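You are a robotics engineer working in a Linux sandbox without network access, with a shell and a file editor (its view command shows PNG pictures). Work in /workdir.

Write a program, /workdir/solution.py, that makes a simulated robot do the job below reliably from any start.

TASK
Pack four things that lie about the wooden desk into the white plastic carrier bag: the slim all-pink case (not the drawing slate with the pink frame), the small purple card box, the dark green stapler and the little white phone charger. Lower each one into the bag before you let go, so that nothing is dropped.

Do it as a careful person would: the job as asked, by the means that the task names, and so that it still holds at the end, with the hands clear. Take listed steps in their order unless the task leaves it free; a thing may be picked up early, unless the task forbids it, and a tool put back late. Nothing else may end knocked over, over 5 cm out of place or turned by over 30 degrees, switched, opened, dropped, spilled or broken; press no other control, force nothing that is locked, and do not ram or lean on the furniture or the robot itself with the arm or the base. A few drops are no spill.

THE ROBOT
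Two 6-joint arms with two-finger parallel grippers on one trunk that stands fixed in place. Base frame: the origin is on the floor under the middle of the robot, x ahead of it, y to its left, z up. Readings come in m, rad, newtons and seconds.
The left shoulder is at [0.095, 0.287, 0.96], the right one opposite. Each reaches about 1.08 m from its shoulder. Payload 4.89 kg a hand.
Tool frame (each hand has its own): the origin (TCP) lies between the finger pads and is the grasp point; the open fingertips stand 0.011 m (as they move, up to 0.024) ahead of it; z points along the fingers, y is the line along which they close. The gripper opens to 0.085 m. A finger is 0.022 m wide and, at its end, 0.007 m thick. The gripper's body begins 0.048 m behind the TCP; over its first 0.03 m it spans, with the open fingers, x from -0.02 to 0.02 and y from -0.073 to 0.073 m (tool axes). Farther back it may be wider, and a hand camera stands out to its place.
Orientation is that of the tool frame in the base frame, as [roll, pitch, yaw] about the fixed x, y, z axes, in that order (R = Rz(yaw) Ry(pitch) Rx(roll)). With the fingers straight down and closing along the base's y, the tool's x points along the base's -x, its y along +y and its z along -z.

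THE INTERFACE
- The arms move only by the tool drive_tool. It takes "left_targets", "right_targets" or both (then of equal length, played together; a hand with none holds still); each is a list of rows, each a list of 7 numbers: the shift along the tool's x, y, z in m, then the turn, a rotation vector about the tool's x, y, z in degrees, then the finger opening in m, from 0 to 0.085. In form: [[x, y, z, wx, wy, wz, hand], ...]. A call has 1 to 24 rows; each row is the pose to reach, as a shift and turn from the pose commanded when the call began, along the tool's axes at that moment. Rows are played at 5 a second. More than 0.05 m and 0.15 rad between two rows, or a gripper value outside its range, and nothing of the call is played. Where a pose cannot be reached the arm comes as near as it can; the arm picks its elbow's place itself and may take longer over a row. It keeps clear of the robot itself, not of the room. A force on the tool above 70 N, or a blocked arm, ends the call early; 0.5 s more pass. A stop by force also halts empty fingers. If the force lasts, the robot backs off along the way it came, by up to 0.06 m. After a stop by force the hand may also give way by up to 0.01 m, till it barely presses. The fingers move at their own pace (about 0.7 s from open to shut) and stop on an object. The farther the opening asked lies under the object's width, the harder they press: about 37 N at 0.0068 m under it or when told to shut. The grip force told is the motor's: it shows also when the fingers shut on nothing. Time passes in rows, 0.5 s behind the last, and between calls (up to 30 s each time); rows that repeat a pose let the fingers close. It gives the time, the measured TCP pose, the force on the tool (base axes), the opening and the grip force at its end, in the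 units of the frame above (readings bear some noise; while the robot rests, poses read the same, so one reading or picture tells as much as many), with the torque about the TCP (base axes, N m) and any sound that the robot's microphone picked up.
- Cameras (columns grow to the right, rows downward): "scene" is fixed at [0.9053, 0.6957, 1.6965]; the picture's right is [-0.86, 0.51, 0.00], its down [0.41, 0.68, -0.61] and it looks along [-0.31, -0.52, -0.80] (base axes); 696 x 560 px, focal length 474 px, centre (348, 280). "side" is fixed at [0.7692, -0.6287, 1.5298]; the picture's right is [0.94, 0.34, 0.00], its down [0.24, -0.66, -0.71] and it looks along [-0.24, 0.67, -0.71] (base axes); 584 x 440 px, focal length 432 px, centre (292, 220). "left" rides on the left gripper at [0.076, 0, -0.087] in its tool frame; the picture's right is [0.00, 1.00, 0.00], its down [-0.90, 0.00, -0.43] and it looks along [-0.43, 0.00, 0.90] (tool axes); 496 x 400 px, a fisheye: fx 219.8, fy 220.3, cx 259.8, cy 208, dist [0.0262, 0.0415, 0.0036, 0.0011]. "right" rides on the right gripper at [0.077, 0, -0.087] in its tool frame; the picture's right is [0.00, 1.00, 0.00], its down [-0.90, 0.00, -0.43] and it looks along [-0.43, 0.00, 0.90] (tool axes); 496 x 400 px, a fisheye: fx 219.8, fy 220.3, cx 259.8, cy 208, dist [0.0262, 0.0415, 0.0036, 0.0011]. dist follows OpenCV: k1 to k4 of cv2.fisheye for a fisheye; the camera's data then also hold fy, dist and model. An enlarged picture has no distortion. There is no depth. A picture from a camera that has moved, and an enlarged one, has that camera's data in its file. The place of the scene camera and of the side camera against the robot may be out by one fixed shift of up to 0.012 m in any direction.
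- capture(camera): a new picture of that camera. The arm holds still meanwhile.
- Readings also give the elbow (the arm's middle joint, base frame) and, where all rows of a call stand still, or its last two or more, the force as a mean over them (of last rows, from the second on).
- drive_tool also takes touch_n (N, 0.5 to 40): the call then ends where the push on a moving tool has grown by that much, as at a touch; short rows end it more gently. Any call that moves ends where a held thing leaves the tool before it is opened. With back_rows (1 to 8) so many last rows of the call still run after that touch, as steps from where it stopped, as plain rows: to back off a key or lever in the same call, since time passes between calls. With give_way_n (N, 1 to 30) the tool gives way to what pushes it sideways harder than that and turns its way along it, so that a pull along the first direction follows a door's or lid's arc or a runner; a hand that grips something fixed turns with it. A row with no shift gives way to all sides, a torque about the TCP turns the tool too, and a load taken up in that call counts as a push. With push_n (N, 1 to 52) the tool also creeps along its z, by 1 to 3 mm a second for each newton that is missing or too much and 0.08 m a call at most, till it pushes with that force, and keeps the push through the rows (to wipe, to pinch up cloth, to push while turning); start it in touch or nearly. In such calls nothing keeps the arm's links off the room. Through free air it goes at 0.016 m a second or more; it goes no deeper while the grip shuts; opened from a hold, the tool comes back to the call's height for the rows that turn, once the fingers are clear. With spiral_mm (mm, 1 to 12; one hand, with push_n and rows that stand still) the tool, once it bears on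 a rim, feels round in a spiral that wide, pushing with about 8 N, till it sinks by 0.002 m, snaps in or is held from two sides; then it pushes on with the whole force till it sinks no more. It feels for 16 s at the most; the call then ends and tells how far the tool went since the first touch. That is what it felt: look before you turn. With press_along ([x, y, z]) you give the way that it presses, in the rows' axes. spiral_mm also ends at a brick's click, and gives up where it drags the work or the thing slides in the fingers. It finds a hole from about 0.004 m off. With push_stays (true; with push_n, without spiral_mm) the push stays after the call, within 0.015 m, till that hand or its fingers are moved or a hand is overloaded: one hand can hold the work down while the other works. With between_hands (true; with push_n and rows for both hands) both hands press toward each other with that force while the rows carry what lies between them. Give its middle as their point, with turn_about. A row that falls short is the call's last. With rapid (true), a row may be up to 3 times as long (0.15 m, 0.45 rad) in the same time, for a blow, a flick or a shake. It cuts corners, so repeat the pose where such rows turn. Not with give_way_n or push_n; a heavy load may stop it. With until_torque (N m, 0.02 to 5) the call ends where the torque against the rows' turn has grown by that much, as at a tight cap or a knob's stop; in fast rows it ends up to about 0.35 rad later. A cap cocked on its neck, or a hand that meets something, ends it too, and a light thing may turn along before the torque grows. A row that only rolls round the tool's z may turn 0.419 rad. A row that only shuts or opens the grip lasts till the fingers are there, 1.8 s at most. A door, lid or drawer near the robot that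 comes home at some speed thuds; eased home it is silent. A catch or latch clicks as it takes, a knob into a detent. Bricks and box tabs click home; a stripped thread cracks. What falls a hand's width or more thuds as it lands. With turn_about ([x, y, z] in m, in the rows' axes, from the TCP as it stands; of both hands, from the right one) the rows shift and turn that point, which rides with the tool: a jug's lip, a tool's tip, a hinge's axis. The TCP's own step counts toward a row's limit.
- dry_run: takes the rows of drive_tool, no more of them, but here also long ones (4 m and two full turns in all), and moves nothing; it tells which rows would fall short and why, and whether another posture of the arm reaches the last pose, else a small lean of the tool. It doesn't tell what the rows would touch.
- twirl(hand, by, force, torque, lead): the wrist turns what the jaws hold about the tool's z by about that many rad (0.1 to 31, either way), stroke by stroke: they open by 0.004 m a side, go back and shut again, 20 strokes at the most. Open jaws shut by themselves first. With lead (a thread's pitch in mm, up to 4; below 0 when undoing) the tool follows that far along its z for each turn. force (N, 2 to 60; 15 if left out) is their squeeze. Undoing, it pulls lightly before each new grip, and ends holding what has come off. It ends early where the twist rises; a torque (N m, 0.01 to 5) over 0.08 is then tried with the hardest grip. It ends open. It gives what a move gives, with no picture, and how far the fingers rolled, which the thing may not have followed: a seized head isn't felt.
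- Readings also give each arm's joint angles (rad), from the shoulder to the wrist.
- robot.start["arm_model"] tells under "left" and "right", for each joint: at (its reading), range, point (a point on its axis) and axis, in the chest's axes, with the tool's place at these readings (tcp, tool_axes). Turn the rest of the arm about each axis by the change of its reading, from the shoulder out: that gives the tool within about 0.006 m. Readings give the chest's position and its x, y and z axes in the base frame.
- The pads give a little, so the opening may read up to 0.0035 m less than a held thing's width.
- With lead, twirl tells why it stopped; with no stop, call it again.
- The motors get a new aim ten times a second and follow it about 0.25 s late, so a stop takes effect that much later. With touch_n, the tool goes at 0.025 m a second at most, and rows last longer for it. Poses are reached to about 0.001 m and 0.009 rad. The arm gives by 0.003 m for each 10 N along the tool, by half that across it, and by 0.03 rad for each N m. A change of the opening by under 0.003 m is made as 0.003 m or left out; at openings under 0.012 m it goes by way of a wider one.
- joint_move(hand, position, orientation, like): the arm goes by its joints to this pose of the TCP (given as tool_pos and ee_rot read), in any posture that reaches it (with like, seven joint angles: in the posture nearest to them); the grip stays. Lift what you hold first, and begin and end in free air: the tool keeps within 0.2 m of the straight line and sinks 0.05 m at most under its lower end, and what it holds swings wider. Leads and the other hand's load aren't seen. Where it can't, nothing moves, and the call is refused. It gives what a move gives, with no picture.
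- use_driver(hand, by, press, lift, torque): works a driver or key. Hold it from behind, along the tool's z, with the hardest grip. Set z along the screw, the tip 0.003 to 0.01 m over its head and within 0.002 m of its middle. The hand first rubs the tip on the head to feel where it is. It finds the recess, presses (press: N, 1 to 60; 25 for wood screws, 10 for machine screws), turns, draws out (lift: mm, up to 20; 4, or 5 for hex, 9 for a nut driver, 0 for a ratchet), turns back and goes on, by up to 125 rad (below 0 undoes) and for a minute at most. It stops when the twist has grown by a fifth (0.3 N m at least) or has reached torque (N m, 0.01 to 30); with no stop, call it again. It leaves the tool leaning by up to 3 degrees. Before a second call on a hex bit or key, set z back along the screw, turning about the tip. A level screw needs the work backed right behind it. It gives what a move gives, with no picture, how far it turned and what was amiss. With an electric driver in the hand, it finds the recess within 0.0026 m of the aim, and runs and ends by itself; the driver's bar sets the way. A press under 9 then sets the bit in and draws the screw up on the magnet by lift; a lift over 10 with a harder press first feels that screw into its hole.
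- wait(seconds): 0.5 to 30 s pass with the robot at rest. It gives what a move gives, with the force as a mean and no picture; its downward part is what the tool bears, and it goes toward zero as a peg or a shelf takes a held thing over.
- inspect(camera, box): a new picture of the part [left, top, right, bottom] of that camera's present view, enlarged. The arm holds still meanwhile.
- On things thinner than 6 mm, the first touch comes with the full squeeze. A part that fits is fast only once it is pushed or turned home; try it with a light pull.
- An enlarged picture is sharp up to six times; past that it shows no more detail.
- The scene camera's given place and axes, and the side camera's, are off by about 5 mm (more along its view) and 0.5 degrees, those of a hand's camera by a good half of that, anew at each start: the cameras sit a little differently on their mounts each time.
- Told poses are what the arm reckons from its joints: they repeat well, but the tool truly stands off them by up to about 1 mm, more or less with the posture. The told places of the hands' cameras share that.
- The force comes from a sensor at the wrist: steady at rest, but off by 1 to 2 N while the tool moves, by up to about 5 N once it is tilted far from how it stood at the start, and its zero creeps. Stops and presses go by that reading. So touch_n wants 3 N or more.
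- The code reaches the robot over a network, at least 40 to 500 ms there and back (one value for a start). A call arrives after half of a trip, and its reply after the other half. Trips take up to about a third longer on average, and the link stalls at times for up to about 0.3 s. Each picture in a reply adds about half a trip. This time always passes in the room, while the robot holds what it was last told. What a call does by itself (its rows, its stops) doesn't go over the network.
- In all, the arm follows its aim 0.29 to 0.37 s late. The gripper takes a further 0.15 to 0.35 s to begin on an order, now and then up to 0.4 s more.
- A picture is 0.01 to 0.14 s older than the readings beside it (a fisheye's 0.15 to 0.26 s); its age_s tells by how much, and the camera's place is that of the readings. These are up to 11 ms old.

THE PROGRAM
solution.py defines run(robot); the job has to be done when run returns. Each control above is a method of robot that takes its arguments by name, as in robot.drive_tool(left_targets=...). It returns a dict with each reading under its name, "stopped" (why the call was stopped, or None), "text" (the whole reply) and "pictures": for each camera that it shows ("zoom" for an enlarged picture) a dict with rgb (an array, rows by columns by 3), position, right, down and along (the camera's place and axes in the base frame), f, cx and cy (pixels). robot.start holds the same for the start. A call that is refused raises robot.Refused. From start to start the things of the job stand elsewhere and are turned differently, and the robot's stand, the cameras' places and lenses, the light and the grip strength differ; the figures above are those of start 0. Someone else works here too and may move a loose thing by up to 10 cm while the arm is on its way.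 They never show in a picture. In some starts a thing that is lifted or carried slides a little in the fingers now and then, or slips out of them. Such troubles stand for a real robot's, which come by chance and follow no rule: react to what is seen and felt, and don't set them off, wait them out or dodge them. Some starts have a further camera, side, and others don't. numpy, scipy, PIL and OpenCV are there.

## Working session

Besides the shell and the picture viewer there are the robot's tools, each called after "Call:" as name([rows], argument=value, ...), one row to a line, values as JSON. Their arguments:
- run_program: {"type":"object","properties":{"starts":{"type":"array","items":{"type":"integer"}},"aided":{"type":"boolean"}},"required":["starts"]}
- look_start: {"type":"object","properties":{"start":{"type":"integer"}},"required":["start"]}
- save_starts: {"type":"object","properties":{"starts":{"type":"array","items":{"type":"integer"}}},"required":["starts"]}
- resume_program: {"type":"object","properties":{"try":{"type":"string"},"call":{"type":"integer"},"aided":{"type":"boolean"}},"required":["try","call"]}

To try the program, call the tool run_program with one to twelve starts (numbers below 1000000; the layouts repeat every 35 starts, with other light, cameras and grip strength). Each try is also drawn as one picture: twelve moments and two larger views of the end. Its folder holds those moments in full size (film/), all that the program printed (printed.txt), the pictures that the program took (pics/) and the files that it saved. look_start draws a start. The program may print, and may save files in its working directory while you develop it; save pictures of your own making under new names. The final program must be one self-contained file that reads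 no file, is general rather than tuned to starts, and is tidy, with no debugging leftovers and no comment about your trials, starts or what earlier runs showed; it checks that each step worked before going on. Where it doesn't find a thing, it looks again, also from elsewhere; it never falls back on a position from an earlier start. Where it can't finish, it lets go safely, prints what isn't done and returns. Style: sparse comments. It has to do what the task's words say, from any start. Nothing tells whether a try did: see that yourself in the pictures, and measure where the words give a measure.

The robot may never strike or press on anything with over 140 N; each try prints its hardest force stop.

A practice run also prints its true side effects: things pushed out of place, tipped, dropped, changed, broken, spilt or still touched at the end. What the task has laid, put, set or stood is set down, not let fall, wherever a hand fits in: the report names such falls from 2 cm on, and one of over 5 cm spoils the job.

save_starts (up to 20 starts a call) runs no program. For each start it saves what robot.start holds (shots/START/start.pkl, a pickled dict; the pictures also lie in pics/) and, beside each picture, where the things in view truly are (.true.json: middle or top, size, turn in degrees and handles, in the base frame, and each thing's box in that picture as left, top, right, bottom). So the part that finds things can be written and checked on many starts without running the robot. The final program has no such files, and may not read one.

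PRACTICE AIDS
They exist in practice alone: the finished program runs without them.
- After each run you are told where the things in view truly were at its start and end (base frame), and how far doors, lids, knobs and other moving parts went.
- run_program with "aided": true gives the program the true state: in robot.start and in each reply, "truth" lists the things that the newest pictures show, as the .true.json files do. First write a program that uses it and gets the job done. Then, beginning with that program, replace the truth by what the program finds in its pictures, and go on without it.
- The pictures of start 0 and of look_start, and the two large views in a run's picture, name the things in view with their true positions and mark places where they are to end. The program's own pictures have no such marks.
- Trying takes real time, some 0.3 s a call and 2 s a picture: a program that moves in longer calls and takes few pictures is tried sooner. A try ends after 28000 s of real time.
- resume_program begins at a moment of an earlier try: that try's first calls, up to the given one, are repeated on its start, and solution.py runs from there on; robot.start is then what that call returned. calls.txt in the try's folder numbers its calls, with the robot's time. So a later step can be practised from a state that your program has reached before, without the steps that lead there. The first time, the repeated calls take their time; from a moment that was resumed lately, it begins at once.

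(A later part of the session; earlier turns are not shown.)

Call:
run_program(starts=[61,62,63,64,65,66,67,68,69,70,71,72], aided=false)

```text
start 61: the program ran to its end; ended at 379 s after 201 calls; force stops 0; side effects: none; picture: runs/017_start61/film.png
truly, at the start (base frame, m): toy harmonica case middle [0.628, -0.13, 0.738], turned -90.0 degrees; white carrier bag middle [0.696, 0.082, 0.778]; card box middle [0.728, 0.624, 0.76], turned 168.0 degrees; stapler middle [0.68, 0.42, 0.762], turned -90.0 degrees; phone charger middle [0.773, -0.219, 0.736], turned -85.0 degrees; green stapler arm middle [0.68, 0.417, 0.783], turned to -0.0 degrees (shut 0.0, open 6.0); computer mouse middle [0.785, 0.415, 0.769], turned 70.0 degrees; laptop lid middle [0.761, 0.5, 0.747], turned to -0.0 degrees (shut 0.0, open 125.0)
truly, at the end (base frame, m): toy harmonica case middle [0.659, 0.046, 0.74], turned -2.0 degrees; white carrier bag middle [0.695, 0.082, 0.776]; card box middle [0.679, 0.122, 0.74], turned 162.0 degrees; stapler middle [0.673, 0.109, 0.762], turned -36.0 degrees; phone charger middle [0.65, 0.048, 0.761], turned -107.0 degrees; laptop lid middle [0.761, 0.5, 0.747], turned to -0.0 degrees (shut 0.0, open 125.0); computer mouse middle [0.785, 0.415, 0.769], turned 70.0 degrees; laptop middle [0.765, 0.5, 0.733], turned -87.0 degrees; drawing slate middle [0.715, -0.145, 0.733], turned -82.0 degrees; upper mini drawer middle [0.894, -0.215, 0.812], slid to 0.0 (shut 0.0, open 0.105); grey writing pad middle [0.7, -0.091, 0.726], turned -90.0 degrees; eraser middle [0.86, -0.225, 0.742], turned -75.0 degrees; mini drawer chest middle [0.9, -0.215, 0.792], turned -90.0 degrees; hair claw middle [0.77, -0.655, 0.777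], turned -140.0 degrees; lower mini drawer middle [0.894, -0.215, 0.749], slid to 0.0 (shut 0.0, open 0.105)
truly, parts that move: green stapler arm turns from 0 (shut) to 6 (open) degrees: -0 at the start, -0 to -0 on the way, -0 at the end; laptop lid turns from 0 (shut) to 125 (open) degrees: -0 at the start, -0 to -0 on the way, -0 at the end; upper mini drawer slides from 0 (shut) to 105 (open) mm: 0 at the start, 0 to 0 on the way, 0 at the end; lower mini drawer slides from 0 (shut) to 105 (open) mm: 0 at the start, 0 to 0 on the way, 0 at the end; torch button slides from 0 (shut) to 2 (open) mm: -0 at the start, -0 to -0 on the way, -0 at the end; top desk drawer slides from 0 (shut) to 292 (open) mm: 0 at the start, 0 to 0 on the way, 0 at the end
All four things are in the bag.

start 62: the program ran to its end; ended at 377 s after 199 calls; force stops 0; side effects: none; picture: runs/017_start62/film.png
truly, at the start (base frame, m): toy harmonica case middle [0.628, -0.18, 0.738], turned -90.0 degrees; white carrier bag middle [0.696, 0.032, 0.778]; card box middle [0.767, 0.549, 0.76], turned -118.0 degrees; stapler middle [0.68, 0.37, 0.762], turned -90.0 degrees; phone charger middle [0.773, -0.269, 0.736], turned -85.0 degrees
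truly, at the end (base frame, m): toy harmonica case middle [0.66, 0.002, 0.74], turned -4.0 degrees; white carrier bag middle [0.694, 0.031, 0.776]; card box middle [0.68, 0.074, 0.74], turned 162.0 degrees; stapler middle [0.674, 0.057, 0.762], turned -36.0 degrees; phone charger middle [0.649, -0.003, 0.761], turned -109.0 degrees; laptop lid middle [0.761, 0.45, 0.747], turned to -0.0 degrees (shut 0.0, open 125.0); computer mouse middle [0.785, 0.365, 0.769], turned 70.0 degrees; laptop middle [0.765, 0.45, 0.733], turned -87.0 degrees; drawing slate middle [0.715, -0.195, 0.733], turned -82.0 degrees; upper mini drawer middle [0.894, -0.265, 0.812], slid to 0.0 (shut 0.0, open 0.105); grey writing pad middle [0.7, -0.141, 0.726], turned -90.0 degrees; eraser middle [0.86, -0.275, 0.742], turned -75.0 degrees; mini drawer chest middle [0.9, -0.265, 0.792], turned -90.0 degrees; hair claw middle [0.77, -0.705, 0.777], turned -140.0 degrees; lower mini drawer middle [0.894, -0.265, 0.749], slid to 0.0 (shut 0.0, open 0.105)
truly, parts that move: green stapler arm turns from 0 (shut) to 6 (open) degrees: -0 at the start, -0 to -0 on the way, -0 at the end; laptop lid turns from 0 (shut) to 125 (open) degrees: -0 at the start, -0 to -0 on the way, -0 at the end; upper mini drawer slides from 0 (shut) to 105 (open) mm: 0 at the start, 0 to 0 on the way, 0 at the end; lower mini drawer slides from 0 (shut) to 105 (open) mm: 0 at the start, 0 to 0 on the way, 0 at the end; torch button slides from 0 (shut) to 2 (open) mm: -0 at the start, -0 to -0 on the way, -0 at the end; top desk drawer slides from 0 (shut) to 292 (open) mm: 0 at the start, 0 to 0 on the way, 0 at the end
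All four things are in the bag.

start 63: the program ran to its end; ended at 457 s after 230 calls; force stops 0; side effects: none; picture: runs/017_start63/film.png
truly, at the start (base frame, m): toy harmonica case middle [0.678, -0.18, 0.738], turned -90.0 degrees; white carrier bag middle [0.746, 0.032, 0.778]; card box middle [0.853, 0.588, 0.76], turned -89.0 degrees; stapler middle [0.722, 0.455, 0.762], turned -88.0 degrees; phone charger middle [0.823, -0.269, 0.736], turned -85.0 degrees
truly, at the end (base frame, m): toy harmonica case middle [0.709, -0.002, 0.74], turned 0.0 degrees; white carrier bag middle [0.744, 0.032, 0.776]; card box middle [0.731, 0.071, 0.74], turned -17.0 degrees; stapler middle [0.719, 0.065, 0.762], turned -161.0 degrees; phone charger middle [0.697, -0.004, 0.761], turned -115.0 degrees; laptop lid middle [0.811, 0.45, 0.747], turned to -0.0 degrees (shut 0.0, open 125.0); computer mouse middle [0.835, 0.365, 0.769], turned 70.0 degrees; laptop middle [0.815, 0.45, 0.733], turned -87.0 degrees; drawing slate middle [0.765, -0.195, 0.733], turned -82.0 degrees; eraser middle [0.91, -0.255, 0.805], turned -75.0 degrees; grey writing pad middle [0.75, -0.141, 0.726], turned -90.0 degrees; upper mini drawer middle [0.944, -0.265, 0.812], slid to 0.0 (shut 0.0, open 0.105)
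truly, parts that move: green stapler arm turns from 0 (shut) to 6 (open) degrees: -0 at the start, -0 to -0 on the way, -0 at the end; laptop lid turns from 0 (shut) to 125 (open) degrees: -0 at the start, -0 to -0 on the way, -0 at the end; upper mini drawer slides from 0 (shut) to 105 (open) mm: 0 at the start, 0 to 0 on the way, 0 at the end; lower mini drawer slides from 0 (shut) to 105 (open) mm: 0 at the start, 0 to 0 on the way, 0 at the end; torch button slides from 0 (shut) to 2 (open) mm: -0 at the start, -0 to -0 on the way, -0 at the end; top desk drawer slides from 0 (shut) to 292 (open) mm: 0 at the start, 0 to 0 on the way, 0 at the end
All four things are in the bag.

start 64: the program ran to its end; ended at 362 s after 201 calls; force stops 0; side effects: none; picture: runs/017_start64/film.png
truly, at the start (base frame, m): toy harmonica case middle [0.628, -0.18, 0.738], turned -90.0 degrees; white carrier bag middle [0.696, 0.032, 0.778]; card box middle [0.829, 0.514, 0.76], turned -6.0 degrees; stapler middle [0.677, 0.345, 0.762], turned -76.0 degrees; phone charger middle [0.773, -0.269, 0.736], turned -85.0 degrees; green stapler arm middle [0.678, 0.342, 0.783], turned to -0.0 degrees (shut 0.0, open 6.0); computer mouse middle [0.785, 0.365, 0.769], turned 70.0 degrees
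truly, at the end (base frame, m): toy harmonica case middle [0.659, 0.0, 0.74], turned -2.0 degrees; white carrier bag middle [0.694, 0.035, 0.776]; card box middle [0.678, 0.076, 0.74], turned -14.0 degrees; stapler middle [0.673, 0.058, 0.762], turned -32.0 degrees; phone charger middle [0.643, -0.006, 0.761], turned -115.0 degrees; laptop lid middle [0.761, 0.45, 0.747], turned to -0.0 degrees (shut 0.0, open 125.0); computer mouse middle [0.785, 0.365, 0.769], turned 70.0 degrees; laptop middle [0.765, 0.45, 0.733], turned -87.0 degrees; drawing slate middle [0.715, -0.195, 0.733], turned -82.0 degrees; upper mini drawer middle [0.894, -0.265, 0.812], slid to 0.0 (shut 0.0, open 0.105); grey writing pad middle [0.7, -0.141, 0.726], turned -90.0 degrees; eraser middle [0.86, -0.275, 0.742], turned -75.0 degrees; mini drawer chest middle [0.9, -0.265, 0.792], turned -90.0 degrees; hair claw middle [0.77, -0.705, 0.777], turned -140.0 degrees; lower mini drawer middle [0.894, -0.265, 0.749], slid to 0.0 (shut 0.0, open 0.105)
truly, parts that move: green stapler arm turns from 0 (shut) to 6 (open) degrees: -0 at the start, -0 to -0 on the way, -0 at the end; laptop lid turns from 0 (shut) to 125 (open) degrees: -0 at the start, -0 to -0 on the way, -0 at the end; upper mini drawer slides from 0 (shut) to 105 (open) mm: 0 at the start, 0 to 0 on the way, 0 at the end; lower mini drawer slides from 0 (shut) to 105 (open) mm: 0 at the start, 0 to 0 on the way, 0 at the end; torch button slides from 0 (shut) to 2 (open) mm: -0 at the start, -0 to -0 on the way, -0 at the end; top desk drawer slides from 0 (shut) to 292 (open) mm: 0 at the start, 0 to 0 on the way, 0 at the end
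All four things are in the bag.

start 65: the program ran to its end; ended at 360 s after 199 calls; force stops 0; side effects: none; picture: runs/017_start65/film.png
truly, at the start (base frame, m): toy harmonica case middle [0.628, -0.18, 0.738], turned -90.0 degrees; white carrier bag middle [0.696, 0.032, 0.778]; card box middle [0.794, 0.519, 0.76], turned -60.0 degrees; stapler middle [0.68, 0.37, 0.762], turned -90.0 degrees; phone charger middle [0.773, -0.269, 0.736], turned -85.0 degrees
truly, at the end (base frame, m): toy harmonica case middle [0.659, 0.0, 0.74], turned 4.0 degrees; white carrier bag middle [0.693, 0.032, 0.775]; card box middle [0.682, 0.079, 0.74], turned -19.0 degrees; stapler middle [0.669, 0.068, 0.762], turned 13.0 degrees; phone charger middle [0.65, -0.001, 0.761], turned -102.0 degrees; laptop lid middle [0.761, 0.45, 0.747], turned to -0.0 degrees (shut 0.0, open 125.0); computer mouse middle [0.785, 0.365, 0.769], turned 70.0 degrees; laptop middle [0.765, 0.45, 0.733], turned -87.0 degrees; drawing slate middle [0.715, -0.195, 0.733], turned -82.0 degrees; eraser middle [0.86, -0.255, 0.805], turned -75.0 degrees; upper mini drawer middle [0.894, -0.265, 0.812], slid to 0.0 (shut 0.0, open 0.105); grey writing pad middle [0.7, -0.141, 0.726], turned -90.0 degrees; eraser middle [0.86, -0.275, 0.742], turned -75.0 degrees; mini drawer chest middle [0.9, -0.265, 0.792], turned -90.0 degrees; hair claw middle [0.77, -0.705, 0.777], turned -140.0 degrees; lower mini drawer middle [0.894, -0.265, 0.749], slid to 0.0 (shut 0.0, open 0.105)
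truly, parts that move: green stapler arm turns from 0 (shut) to 6 (open) degrees: -0 at the start, -0 to -0 on the way, -0 at the end; laptop lid turns from 0 (shut) to 125 (open) degrees: -0 at the start, -0 to -0 on the way, -0 at the end; upper mini drawer slides from 0 (shut) to 105 (open) mm: 0 at the start, 0 to 0 on the way, 0 at the end; lower mini drawer slides from 0 (shut) to 105 (open) mm: 0 at the start, 0 to 0 on the way, 0 at the end; torch button slides from 0 (shut) to 2 (open) mm: -0 at the start, -0 to -0 on the way, -0 at the end; top desk drawer slides from 0 (shut) to 292 (open) mm: 0 at the start, 0 to 0 on the way, 0 at the end
All four things are in the bag.

start 66: the program ran to its end; ended at 346 s after 199 calls; force stops 0; side effects: none; picture: runs/017_start66/film.png
truly, at the start (base frame, m): toy harmonica case middle [0.678, -0.18, 0.738], turned -90.0 degrees; white carrier bag middle [0.746, 0.032, 0.778]; card box middle [0.875, 0.537, 0.76], turned -163.0 degrees; stapler middle [0.762, 0.513, 0.762], turned 77.0 degrees; phone charger middle [0.823, -0.269, 0.736], turned -85.0 degrees
truly, at the end (base frame, m): toy harmonica case middle [0.705, -0.003, 0.74], turned -2.0 degrees; white carrier bag middle [0.742, 0.031, 0.775]; card box middle [0.727, 0.077, 0.74], turned 158.0 degrees; stapler middle [0.723, 0.068, 0.762], turned 16.0 degrees; phone charger middle [0.703, 0.0, 0.761], turned -108.0 degrees; laptop lid middle [0.811, 0.45, 0.747], turned to -0.0 degrees (shut 0.0, open 125.0); computer mouse middle [0.835, 0.365, 0.769], turned 70.0 degrees; laptop middle [0.815, 0.45, 0.733], turned -87.0 degrees; drawing slate middle [0.766, -0.195, 0.733], turned -82.0 degrees; eraser middle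 [0.91, -0.255, 0.805], turned -75.0 degrees; grey writing pad middle [0.75, -0.141, 0.726], turned -90.0 degrees; upper mini drawer middle [0.944, -0.265, 0.812], slid to 0.0 (shut 0.0, open 0.105)
truly, parts that move: green stapler arm turns from 0 (shut) to 6 (open) degrees: -0 at the start, -0 to -0 on the way, -0 at the end; laptop lid turns from 0 (shut) to 125 (open) degrees: -0 at the start, -0 to -0 on the way, -0 at the end; upper mini drawer slides from 0 (shut) to 105 (open) mm: 0 at the start, 0 to 0 on the way, 0 at the end; lower mini drawer slides from 0 (shut) to 105 (open) mm: 0 at the start, 0 to 0 on the way, 0 at the end; torch button slides from 0 (shut) to 2 (open) mm: -0 at the start, -0 to -0 on the way, -0 at the end; top desk drawer slides from 0 (shut) to 292 (open) mm: 0 at the start, 0 to 0 on the way, 0 at the end; keyboard tray slides from 0 (shut) to 240 (open) mm: 0 at the start, 0 to 0 on the way, 0 at the end
All four things are in the bag.

start 67: the program ran to its end; ended at 418 s after 200 calls; force stops 0; side effects: none; picture: runs/017_start67/film.png
truly, at the start (base frame, m): toy harmonica case middle [0.628, -0.18, 0.738], turned -90.0 degrees; white carrier bag middle [0.696, 0.032, 0.778]; card box middle [0.698, 0.573, 0.76], turned 136.0 degrees; stapler middle [0.68, 0.37, 0.762], turned -90.0 degrees; phone charger middle [0.773, -0.269, 0.736], turned -85.0 degrees; green stapler arm middle [0.68, 0.367, 0.783], turned to -0.0 degrees (shut 0.0, open 6.0); computer mouse middle [0.785, 0.365, 0.769], turned 70.0 degrees
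truly, at the end (base frame, m): toy harmonica case middle [0.661, 0.002, 0.74], turned 0.0 degrees; white carrier bag middle [0.693, 0.033, 0.776]; card box middle [0.678, 0.071, 0.74], turned 164.0 degrees; stapler middle [0.668, 0.059, 0.762], turned -176.0 degrees; phone charger middle [0.645, -0.001, 0.761], turned -106.0 degrees; laptop lid middle [0.761, 0.45, 0.747], turned to -0.0 degrees (shut 0.0, open 125.0); computer mouse middle [0.785, 0.365, 0.769], turned 70.0 degrees; laptop middle [0.765, 0.45, 0.733], turned -87.0 degrees; drawing slate middle [0.715, -0.195, 0.733], turned -82.0 degrees; eraser middle [0.86, -0.255, 0.805], turned -75.0 degrees; upper mini drawer middle [0.894, -0.265, 0.812], slid to 0.0 (shut 0.0, open 0.105); grey writing pad middle [0.7, -0.141, 0.726], turned -90.0 degrees; eraser middle [0.86, -0.275, 0.742], turned -75.0 degrees; mini drawer chest middle [0.9, -0.265, 0.792], turned -90.0 degrees; lower mini drawer middle [0.894, -0.265, 0.749], slid to 0.0 (shut 0.0, open 0.105); hair claw middle [0.77, -0.705, 0.777], turned -140.0 degrees
truly, parts that move: green stapler arm turns from 0 (shut) to 6 (open) degrees: -0 at the start, -0 to -0 on the way, -0 at the end; laptop lid turns from 0 (shut) to 125 (open) degrees: -0 at the start, -0 to -0 on the way, -0 at the end; upper mini drawer slides from 0 (shut) to 105 (open) mm: 0 at the start, 0 to 0 on the way, 0 at the end; lower mini drawer slides from 0 (shut) to 105 (open) mm: 0 at the start, 0 to 0 on the way, 0 at the end; torch button slides from 0 (shut) to 2 (open) mm: -0 at the start, -0 to -0 on the way, -0 at the end; top desk drawer slides from 0 (shut) to 292 (open) mm: 0 at the start, 0 to 0 on the way, 0 at the end
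All four things are in the bag.

start 68: the program ran to its end; ended at 341 s after 201 calls; force stops 0; side effects: none; picture: runs/017_start68/film.png
truly, at the start (base frame, m): toy harmonica case middle [0.678, -0.18, 0.738], turned -90.0 degrees; white carrier bag middle [0.746, 0.032, 0.778]; card box middle [0.892, 0.464, 0.76], turned -4.0 degrees; stapler middle [0.794, 0.52, 0.762], turned 98.0 degrees; phone charger middle [0.823, -0.269, 0.736], turned -85.0 degrees
truly, at the end (base frame, m): toy harmonica case middle [0.711, 0.0, 0.74], turned 0.0 degrees; white carrier bag middle [0.744, 0.032, 0.776]; card box middle [0.731, 0.076, 0.74], turned -18.0 degrees; stapler middle [0.722, 0.069, 0.762], turned -161.0 degrees; phone charger middle [0.696, 0.0, 0.761], turned -97.0 degrees; laptop lid middle [0.811, 0.45, 0.747], turned to -0.0 degrees (shut 0.0, open 125.0); computer mouse middle [0.835, 0.365, 0.769], turned 70.0 degrees; laptop middle [0.815, 0.45, 0.733], turned -87.0 degrees; drawing slate middle [0.765, -0.195, 0.733], turned -82.0 degrees; eraser middle [0.91, -0.255, 0.805], turned -75.0 degrees; grey writing pad middle [0.75, -0.141, 0.726], turned -90.0 degrees
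truly, parts that move: green stapler arm turns from 0 (shut) to 6 (open) degrees: -0 at the start, -0 to -0 on the way, -0 at the end; laptop lid turns from 0 (shut) to 125 (open) degrees: -0 at the start, -0 to -0 on the way, -0 at the end; upper mini drawer slides from 0 (shut) to 105 (open) mm: 0 at the start, 0 to 0 on the way, 0 at the end; lower mini drawer slides from 0 (shut) to 105 (open) mm: 0 at the start, 0 to 0 on the way, 0 at the end; torch button slides from 0 (shut) to 2 (open) mm: -0 at the start, -0 to -0 on the way, -0 at the end; top desk drawer slides from 0 (shut) to 292 (open) mm: 0 at the start, 0 to 0 on the way, 0 at the end
All four things are in the bag.

start 69: the program ran to its end; ended at 375 s after 199 calls; force stops 0; side effects: none; picture: runs/017_start69/film.png
truly, at the start (base frame, m): toy harmonica case middle [0.578, -0.13, 0.738], turned -90.0 degrees; white carrier bag middle [0.646, 0.082, 0.778]; card box middle [0.687, 0.628, 0.76], turned -45.0 degrees; stapler middle [0.63, 0.375, 0.762], turned -85.0 degrees; phone charger middle [0.723, -0.219, 0.736], turned -85.0 degrees
truly, at the end (base frame, m): toy harmonica case middle [0.613, 0.046, 0.74], turned 3.0 degrees; white carrier bag middle [0.646, 0.08, 0.776]; card box middle [0.633, 0.127, 0.74], turned -18.0 degrees; stapler middle [0.618, 0.11, 0.762], turned 6.0 degrees; phone charger middle [0.605, 0.05, 0.761], turned -93.0 degrees; laptop lid middle [0.711, 0.5, 0.747], turned to -0.0 degrees (shut 0.0, open 125.0); computer mouse middle [0.735, 0.415, 0.769], turned 70.0 degrees; laptop middle [0.715, 0.5, 0.733], turned -87.0 degrees; eraser middle [0.81, -0.205, 0.805], turned -75.0 degrees; upper mini drawer middle [0.844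, -0.215, 0.812], slid to 0.0 (shut 0.0, open 0.105); drawing slate middle [0.665, -0.145, 0.733], turned -82.0 degrees; eraser middle [0.81, -0.225, 0.742], turned -75.0 degrees; mini drawer chest middle [0.85, -0.215, 0.792], turned -90.0 degrees; grey writing pad middle [0.65, -0.091, 0.726], turned -90.0 degrees; lower mini drawer middle [0.844, -0.215, 0.749], slid to 0.0 (shut 0.0, open 0.105); hair claw middle [0.72, -0.655, 0.777], turned -140.0 degrees
truly, parts that move: green stapler arm turns from 0 (shut) to 6 (open) degrees: -0 at the start, -0 to -0 on the way, -0 at the end; laptop lid turns from 0 (shut) to 125 (open) degrees: -0 at the start, -0 to -0 on the way, -0 at the end; upper mini drawer slides from 0 (shut) to 105 (open) mm: 0 at the start, 0 to 0 on the way, 0 at the end; lower mini drawer slides from 0 (shut) to 105 (open) mm: 0 at the start, 0 to 0 on the way, 0 at the end; torch button slides from 0 (shut) to 2 (open) mm: -0 at the start, -0 to -0 on the way, -0 at the end; top desk drawer slides from 0 (shut) to 292 (open) mm: 0 at the start, 0 to 0 on the way, 0 at the end
All four things are in the bag.

start 70: the program ran to its end; ended at 343 s after 211 calls; force stops 0; side effects: none; picture: runs/017_start70/film.png
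truly, at the start (base frame, m): toy harmonica case middle [0.578, -0.18, 0.738], turned -90.0 degrees; white carrier bag middle [0.646, 0.032, 0.778]; card box middle [0.765, 0.543, 0.76], turned -18.0 degrees; stapler middle [0.626, 0.407, 0.762], turned 106.0 degrees; phone charger middle [0.723, -0.269, 0.736], turned -85.0 degrees; green stapler arm middle [0.625, 0.41, 0.783], turned to -0.0 degrees (shut 0.0, open 6.0)
truly, at the end (base frame, m): toy harmonica case middle [0.604, -0.006, 0.74], turned -9.0 degrees; white carrier bag middle [0.646, 0.032, 0.776]; card box middle [0.631, 0.077, 0.74], turned -16.0 degrees; stapler middle [0.624, 0.061, 0.762], turned 150.0 degrees; phone charger middle [0.588, -0.005, 0.761], turned -115.0 degrees; laptop lid middle [0.711, 0.45, 0.747], turned to -0.0 degrees (shut 0.0, open 125.0); computer mouse middle [0.735, 0.365, 0.769], turned 70.0 degrees; laptop middle [0.715, 0.45, 0.733], turned -87.0 degrees; upper mini drawer middle [0.844, -0.265, 0.812], slid to 0.0 (shut 0.0, open 0.105); drawing slate middle [0.665, -0.195, 0.733], turned -82.0 degrees; mini drawer chest middle [0.85, -0.265, 0.792], turned -90.0 degrees; eraser middle [0.81, -0.275, 0.742], turned -75.0 degrees; grey writing pad middle [0.65, -0.141, 0.726], turned -90.0 degrees; lower mini drawer middle [0.844, -0.265, 0.749], slid to 0.0 (shut 0.0, open 0.105); hair claw middle [0.72, -0.705, 0.777], turned -140.0 degrees; enamel mug middle [0.806, -0.147, 0.765], turned -150.0 degrees
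truly, parts that move: green stapler arm turns from 0 (shut) to 6 (open) degrees: -0 at the start, -0 to -0 on the way, -0 at the end; laptop lid turns from 0 (shut) to 125 (open) degrees: -0 at the start, -0 to -0 on the way, -0 at the end; upper mini drawer slides from 0 (shut) to 105 (open) mm: 0 at the start, 0 to 0 on the way, 0 at the end; lower mini drawer slides from 0 (shut) to 105 (open) mm: 0 at the start, 0 to 0 on the way, 0 at the end; torch button slides from 0 (shut) to 2 (open) mm: -0 at the start, -0 to -0 on the way, -0 at the end; top desk drawer slides from 0 (shut) to 292 (open) mm: 0 at the start, 0 to 0 on the way, 0 at the end; keyboard tray slides from 0 (shut) to 240 (open) mm: 0 at the start, 0 to 0 on the way, 0 at the end
All four things are in the bag.

start 71: the program ran to its end; ended at 370 s after 200 calls; force stops 0; side effects: none; picture: runs/017_start71/film.png
truly, at the start (base frame, m): toy harmonica case middle [0.678, -0.18, 0.738], turned -90.0 degrees; white carrier bag middle [0.746, 0.032, 0.778]; card box middle [0.844, 0.485, 0.76], turned 5.0 degrees; stapler middle [0.73, 0.37, 0.762], turned -90.0 degrees; phone charger middle [0.766, -0.281, 0.736], turned 98.0 degrees; green stapler arm middle [0.73, 0.367, 0.783], turned to -0.0 degrees (shut 0.0, open 6.0)
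truly, at the end (base frame, m): toy harmonica case middle [0.712, 0.002, 0.74], turned -5.0 degrees; white carrier bag middle [0.744, 0.033, 0.776]; card box middle [0.731, 0.075, 0.74], turned -14.0 degrees; stapler middle [0.718, 0.065, 0.762], turned 9.0 degrees; phone charger middle [0.679, 0.006, 0.761], turned 58.0 degrees; laptop lid middle [0.811, 0.45, 0.747], turned to -0.0 degrees (shut 0.0, open 125.0); computer mouse middle [0.835, 0.365, 0.769], turned 70.0 degrees; laptop middle [0.815, 0.45, 0.733], turned -87.0 degrees; drawing slate middle [0.765, -0.195, 0.733], turned -82.0 degrees; eraser middle [0.91, -0.255, 0.805], turned -75.0 degrees; grey writing pad middle [0.75, -0.141, 0.726], turned -90.0 degrees; upper mini drawer middle [0.944, -0.265, 0.812], slid to 0.0 (shut 0.0, open 0.105)
truly, parts that move: green stapler arm turns from 0 (shut) to 6 (open) degrees: -0 at the start, -0 to -0 on the way, -0 at the end; laptop lid turns from 0 (shut) to 125 (open) degrees: -0 at the start, -0 to -0 on the way, -0 at the end; upper mini drawer slides from 0 (shut) to 105 (open) mm: 0 at the start, 0 to 0 on the way, 0 at the end; lower mini drawer slides from 0 (shut) to 105 (open) mm: 0 at the start, 0 to 0 on the way, 0 at the end; torch button slides from 0 (shut) to 2 (open) mm: -0 at the start, -0 to -0 on the way, -0 at the end; top desk drawer slides from 0 (shut) to 292 (open) mm: 0 at the start, 0 to 0 on the way, 0 at the end
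All four things are in the bag.

start 72: the program ran to its end; ended at 406 s after 200 calls; force stops 0; side effects: none; picture: runs/017_start72/film.png
truly, at the start (base frame, m): toy harmonica case middle [0.678, -0.18, 0.738], turned -90.0 degrees; white carrier bag middle [0.746, 0.032, 0.778]; card box middle [0.829, 0.55, 0.76], turned 39.0 degrees; stapler middle [0.73, 0.37, 0.762], turned -90.0 degrees; phone charger middle [0.823, -0.269, 0.736], turned -85.0 degrees
truly, at the end (base frame, m): toy harmonica case middle [0.711, 0.002, 0.74], turned 1.0 degrees; white carrier bag middle [0.744, 0.033, 0.776]; card box middle [0.729, 0.07, 0.74], turned -17.0 degrees; stapler middle [0.719, 0.064, 0.762], turned -169.0 degrees; phone charger middle [0.706, 0.001, 0.761], turned -98.0 degrees; laptop lid middle [0.811, 0.45, 0.747], turned to -0.0 degrees (shut 0.0, open 125.0); computer mouse middle [0.835, 0.365, 0.769], turned 70.0 degrees; laptop middle [0.815, 0.45, 0.733], turned -87.0 degrees; drawing slate middle [0.765, -0.195, 0.733], turned -82.0 degrees; eraser middle [0.91, -0.255, 0.805], turned -75.0 degrees; grey writing pad middle [0.75, -0.141, 0.726], turned -90.0 degrees; upper mini drawer middle [0.944, -0.265, 0.812], slid to 0.0 (shut 0.0, open 0.105)
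truly, parts that move: green stapler arm turns from 0 (shut) to 6 (open) degrees: -0 at the start, -0 to -0 on the way, -0 at the end; laptop lid turns from 0 (shut) to 125 (open) degrees: -0 at the start, -0 to -0 on the way, -0 at the end; upper mini drawer slides from 0 (shut) to 105 (open) mm: 0 at the start, 0 to 0 on the way, 0 at the end; lower mini drawer slides from 0 (shut) to 105 (open) mm: 0 at the start, 0 to 0 on the way, 0 at the end; torch button slides from 0 (shut) to 2 (open) mm: -0 at the start, -0 to -0 on the way, -0 at the end; top desk drawer slides from 0 (shut) to 292 (open) mm: 0 at the start, 0 to 0 on the way, 0 at the end
All four things are in the bag.
```

```bash
cd /workdir; cat > tools/ends.py <<'EOF'
import sys,glob,cv2,numpy as np,os
runs=sorted(glob.glob(f'/workdir/runs/{sys.argv[1]}_*'),key=lambda s:int(s.split('start')[-1]))
T=[]
for r in runs:
    f=sorted(glob.glob(r+'/pics/*zoom*.png'))[-1]; im=cv2.resize(cv2.imread(f),(320,320),interpolation=cv2.INTER_AREA)
    cv2.putText(im,os.path.basename(r),(4,16),0,.55,(0,255,255),2); T.append(im)
while len(T)%4: T.append(T[0]*0)
cv2.imwrite('/workdir/viz/a.png',np.vstack([np.hstack(T[i:i+4]) for i in range(0,len(T),4)]))
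EOF
python tools/ends.py 017; cat runs/017_start63/printed.txt; tail -3 runs/017_start70/calls.txt
```

```text
All four things are in the bag.
209 338.3 s drive_tool
210 338.4 s inspect
211 342.7 s drive_tool
```

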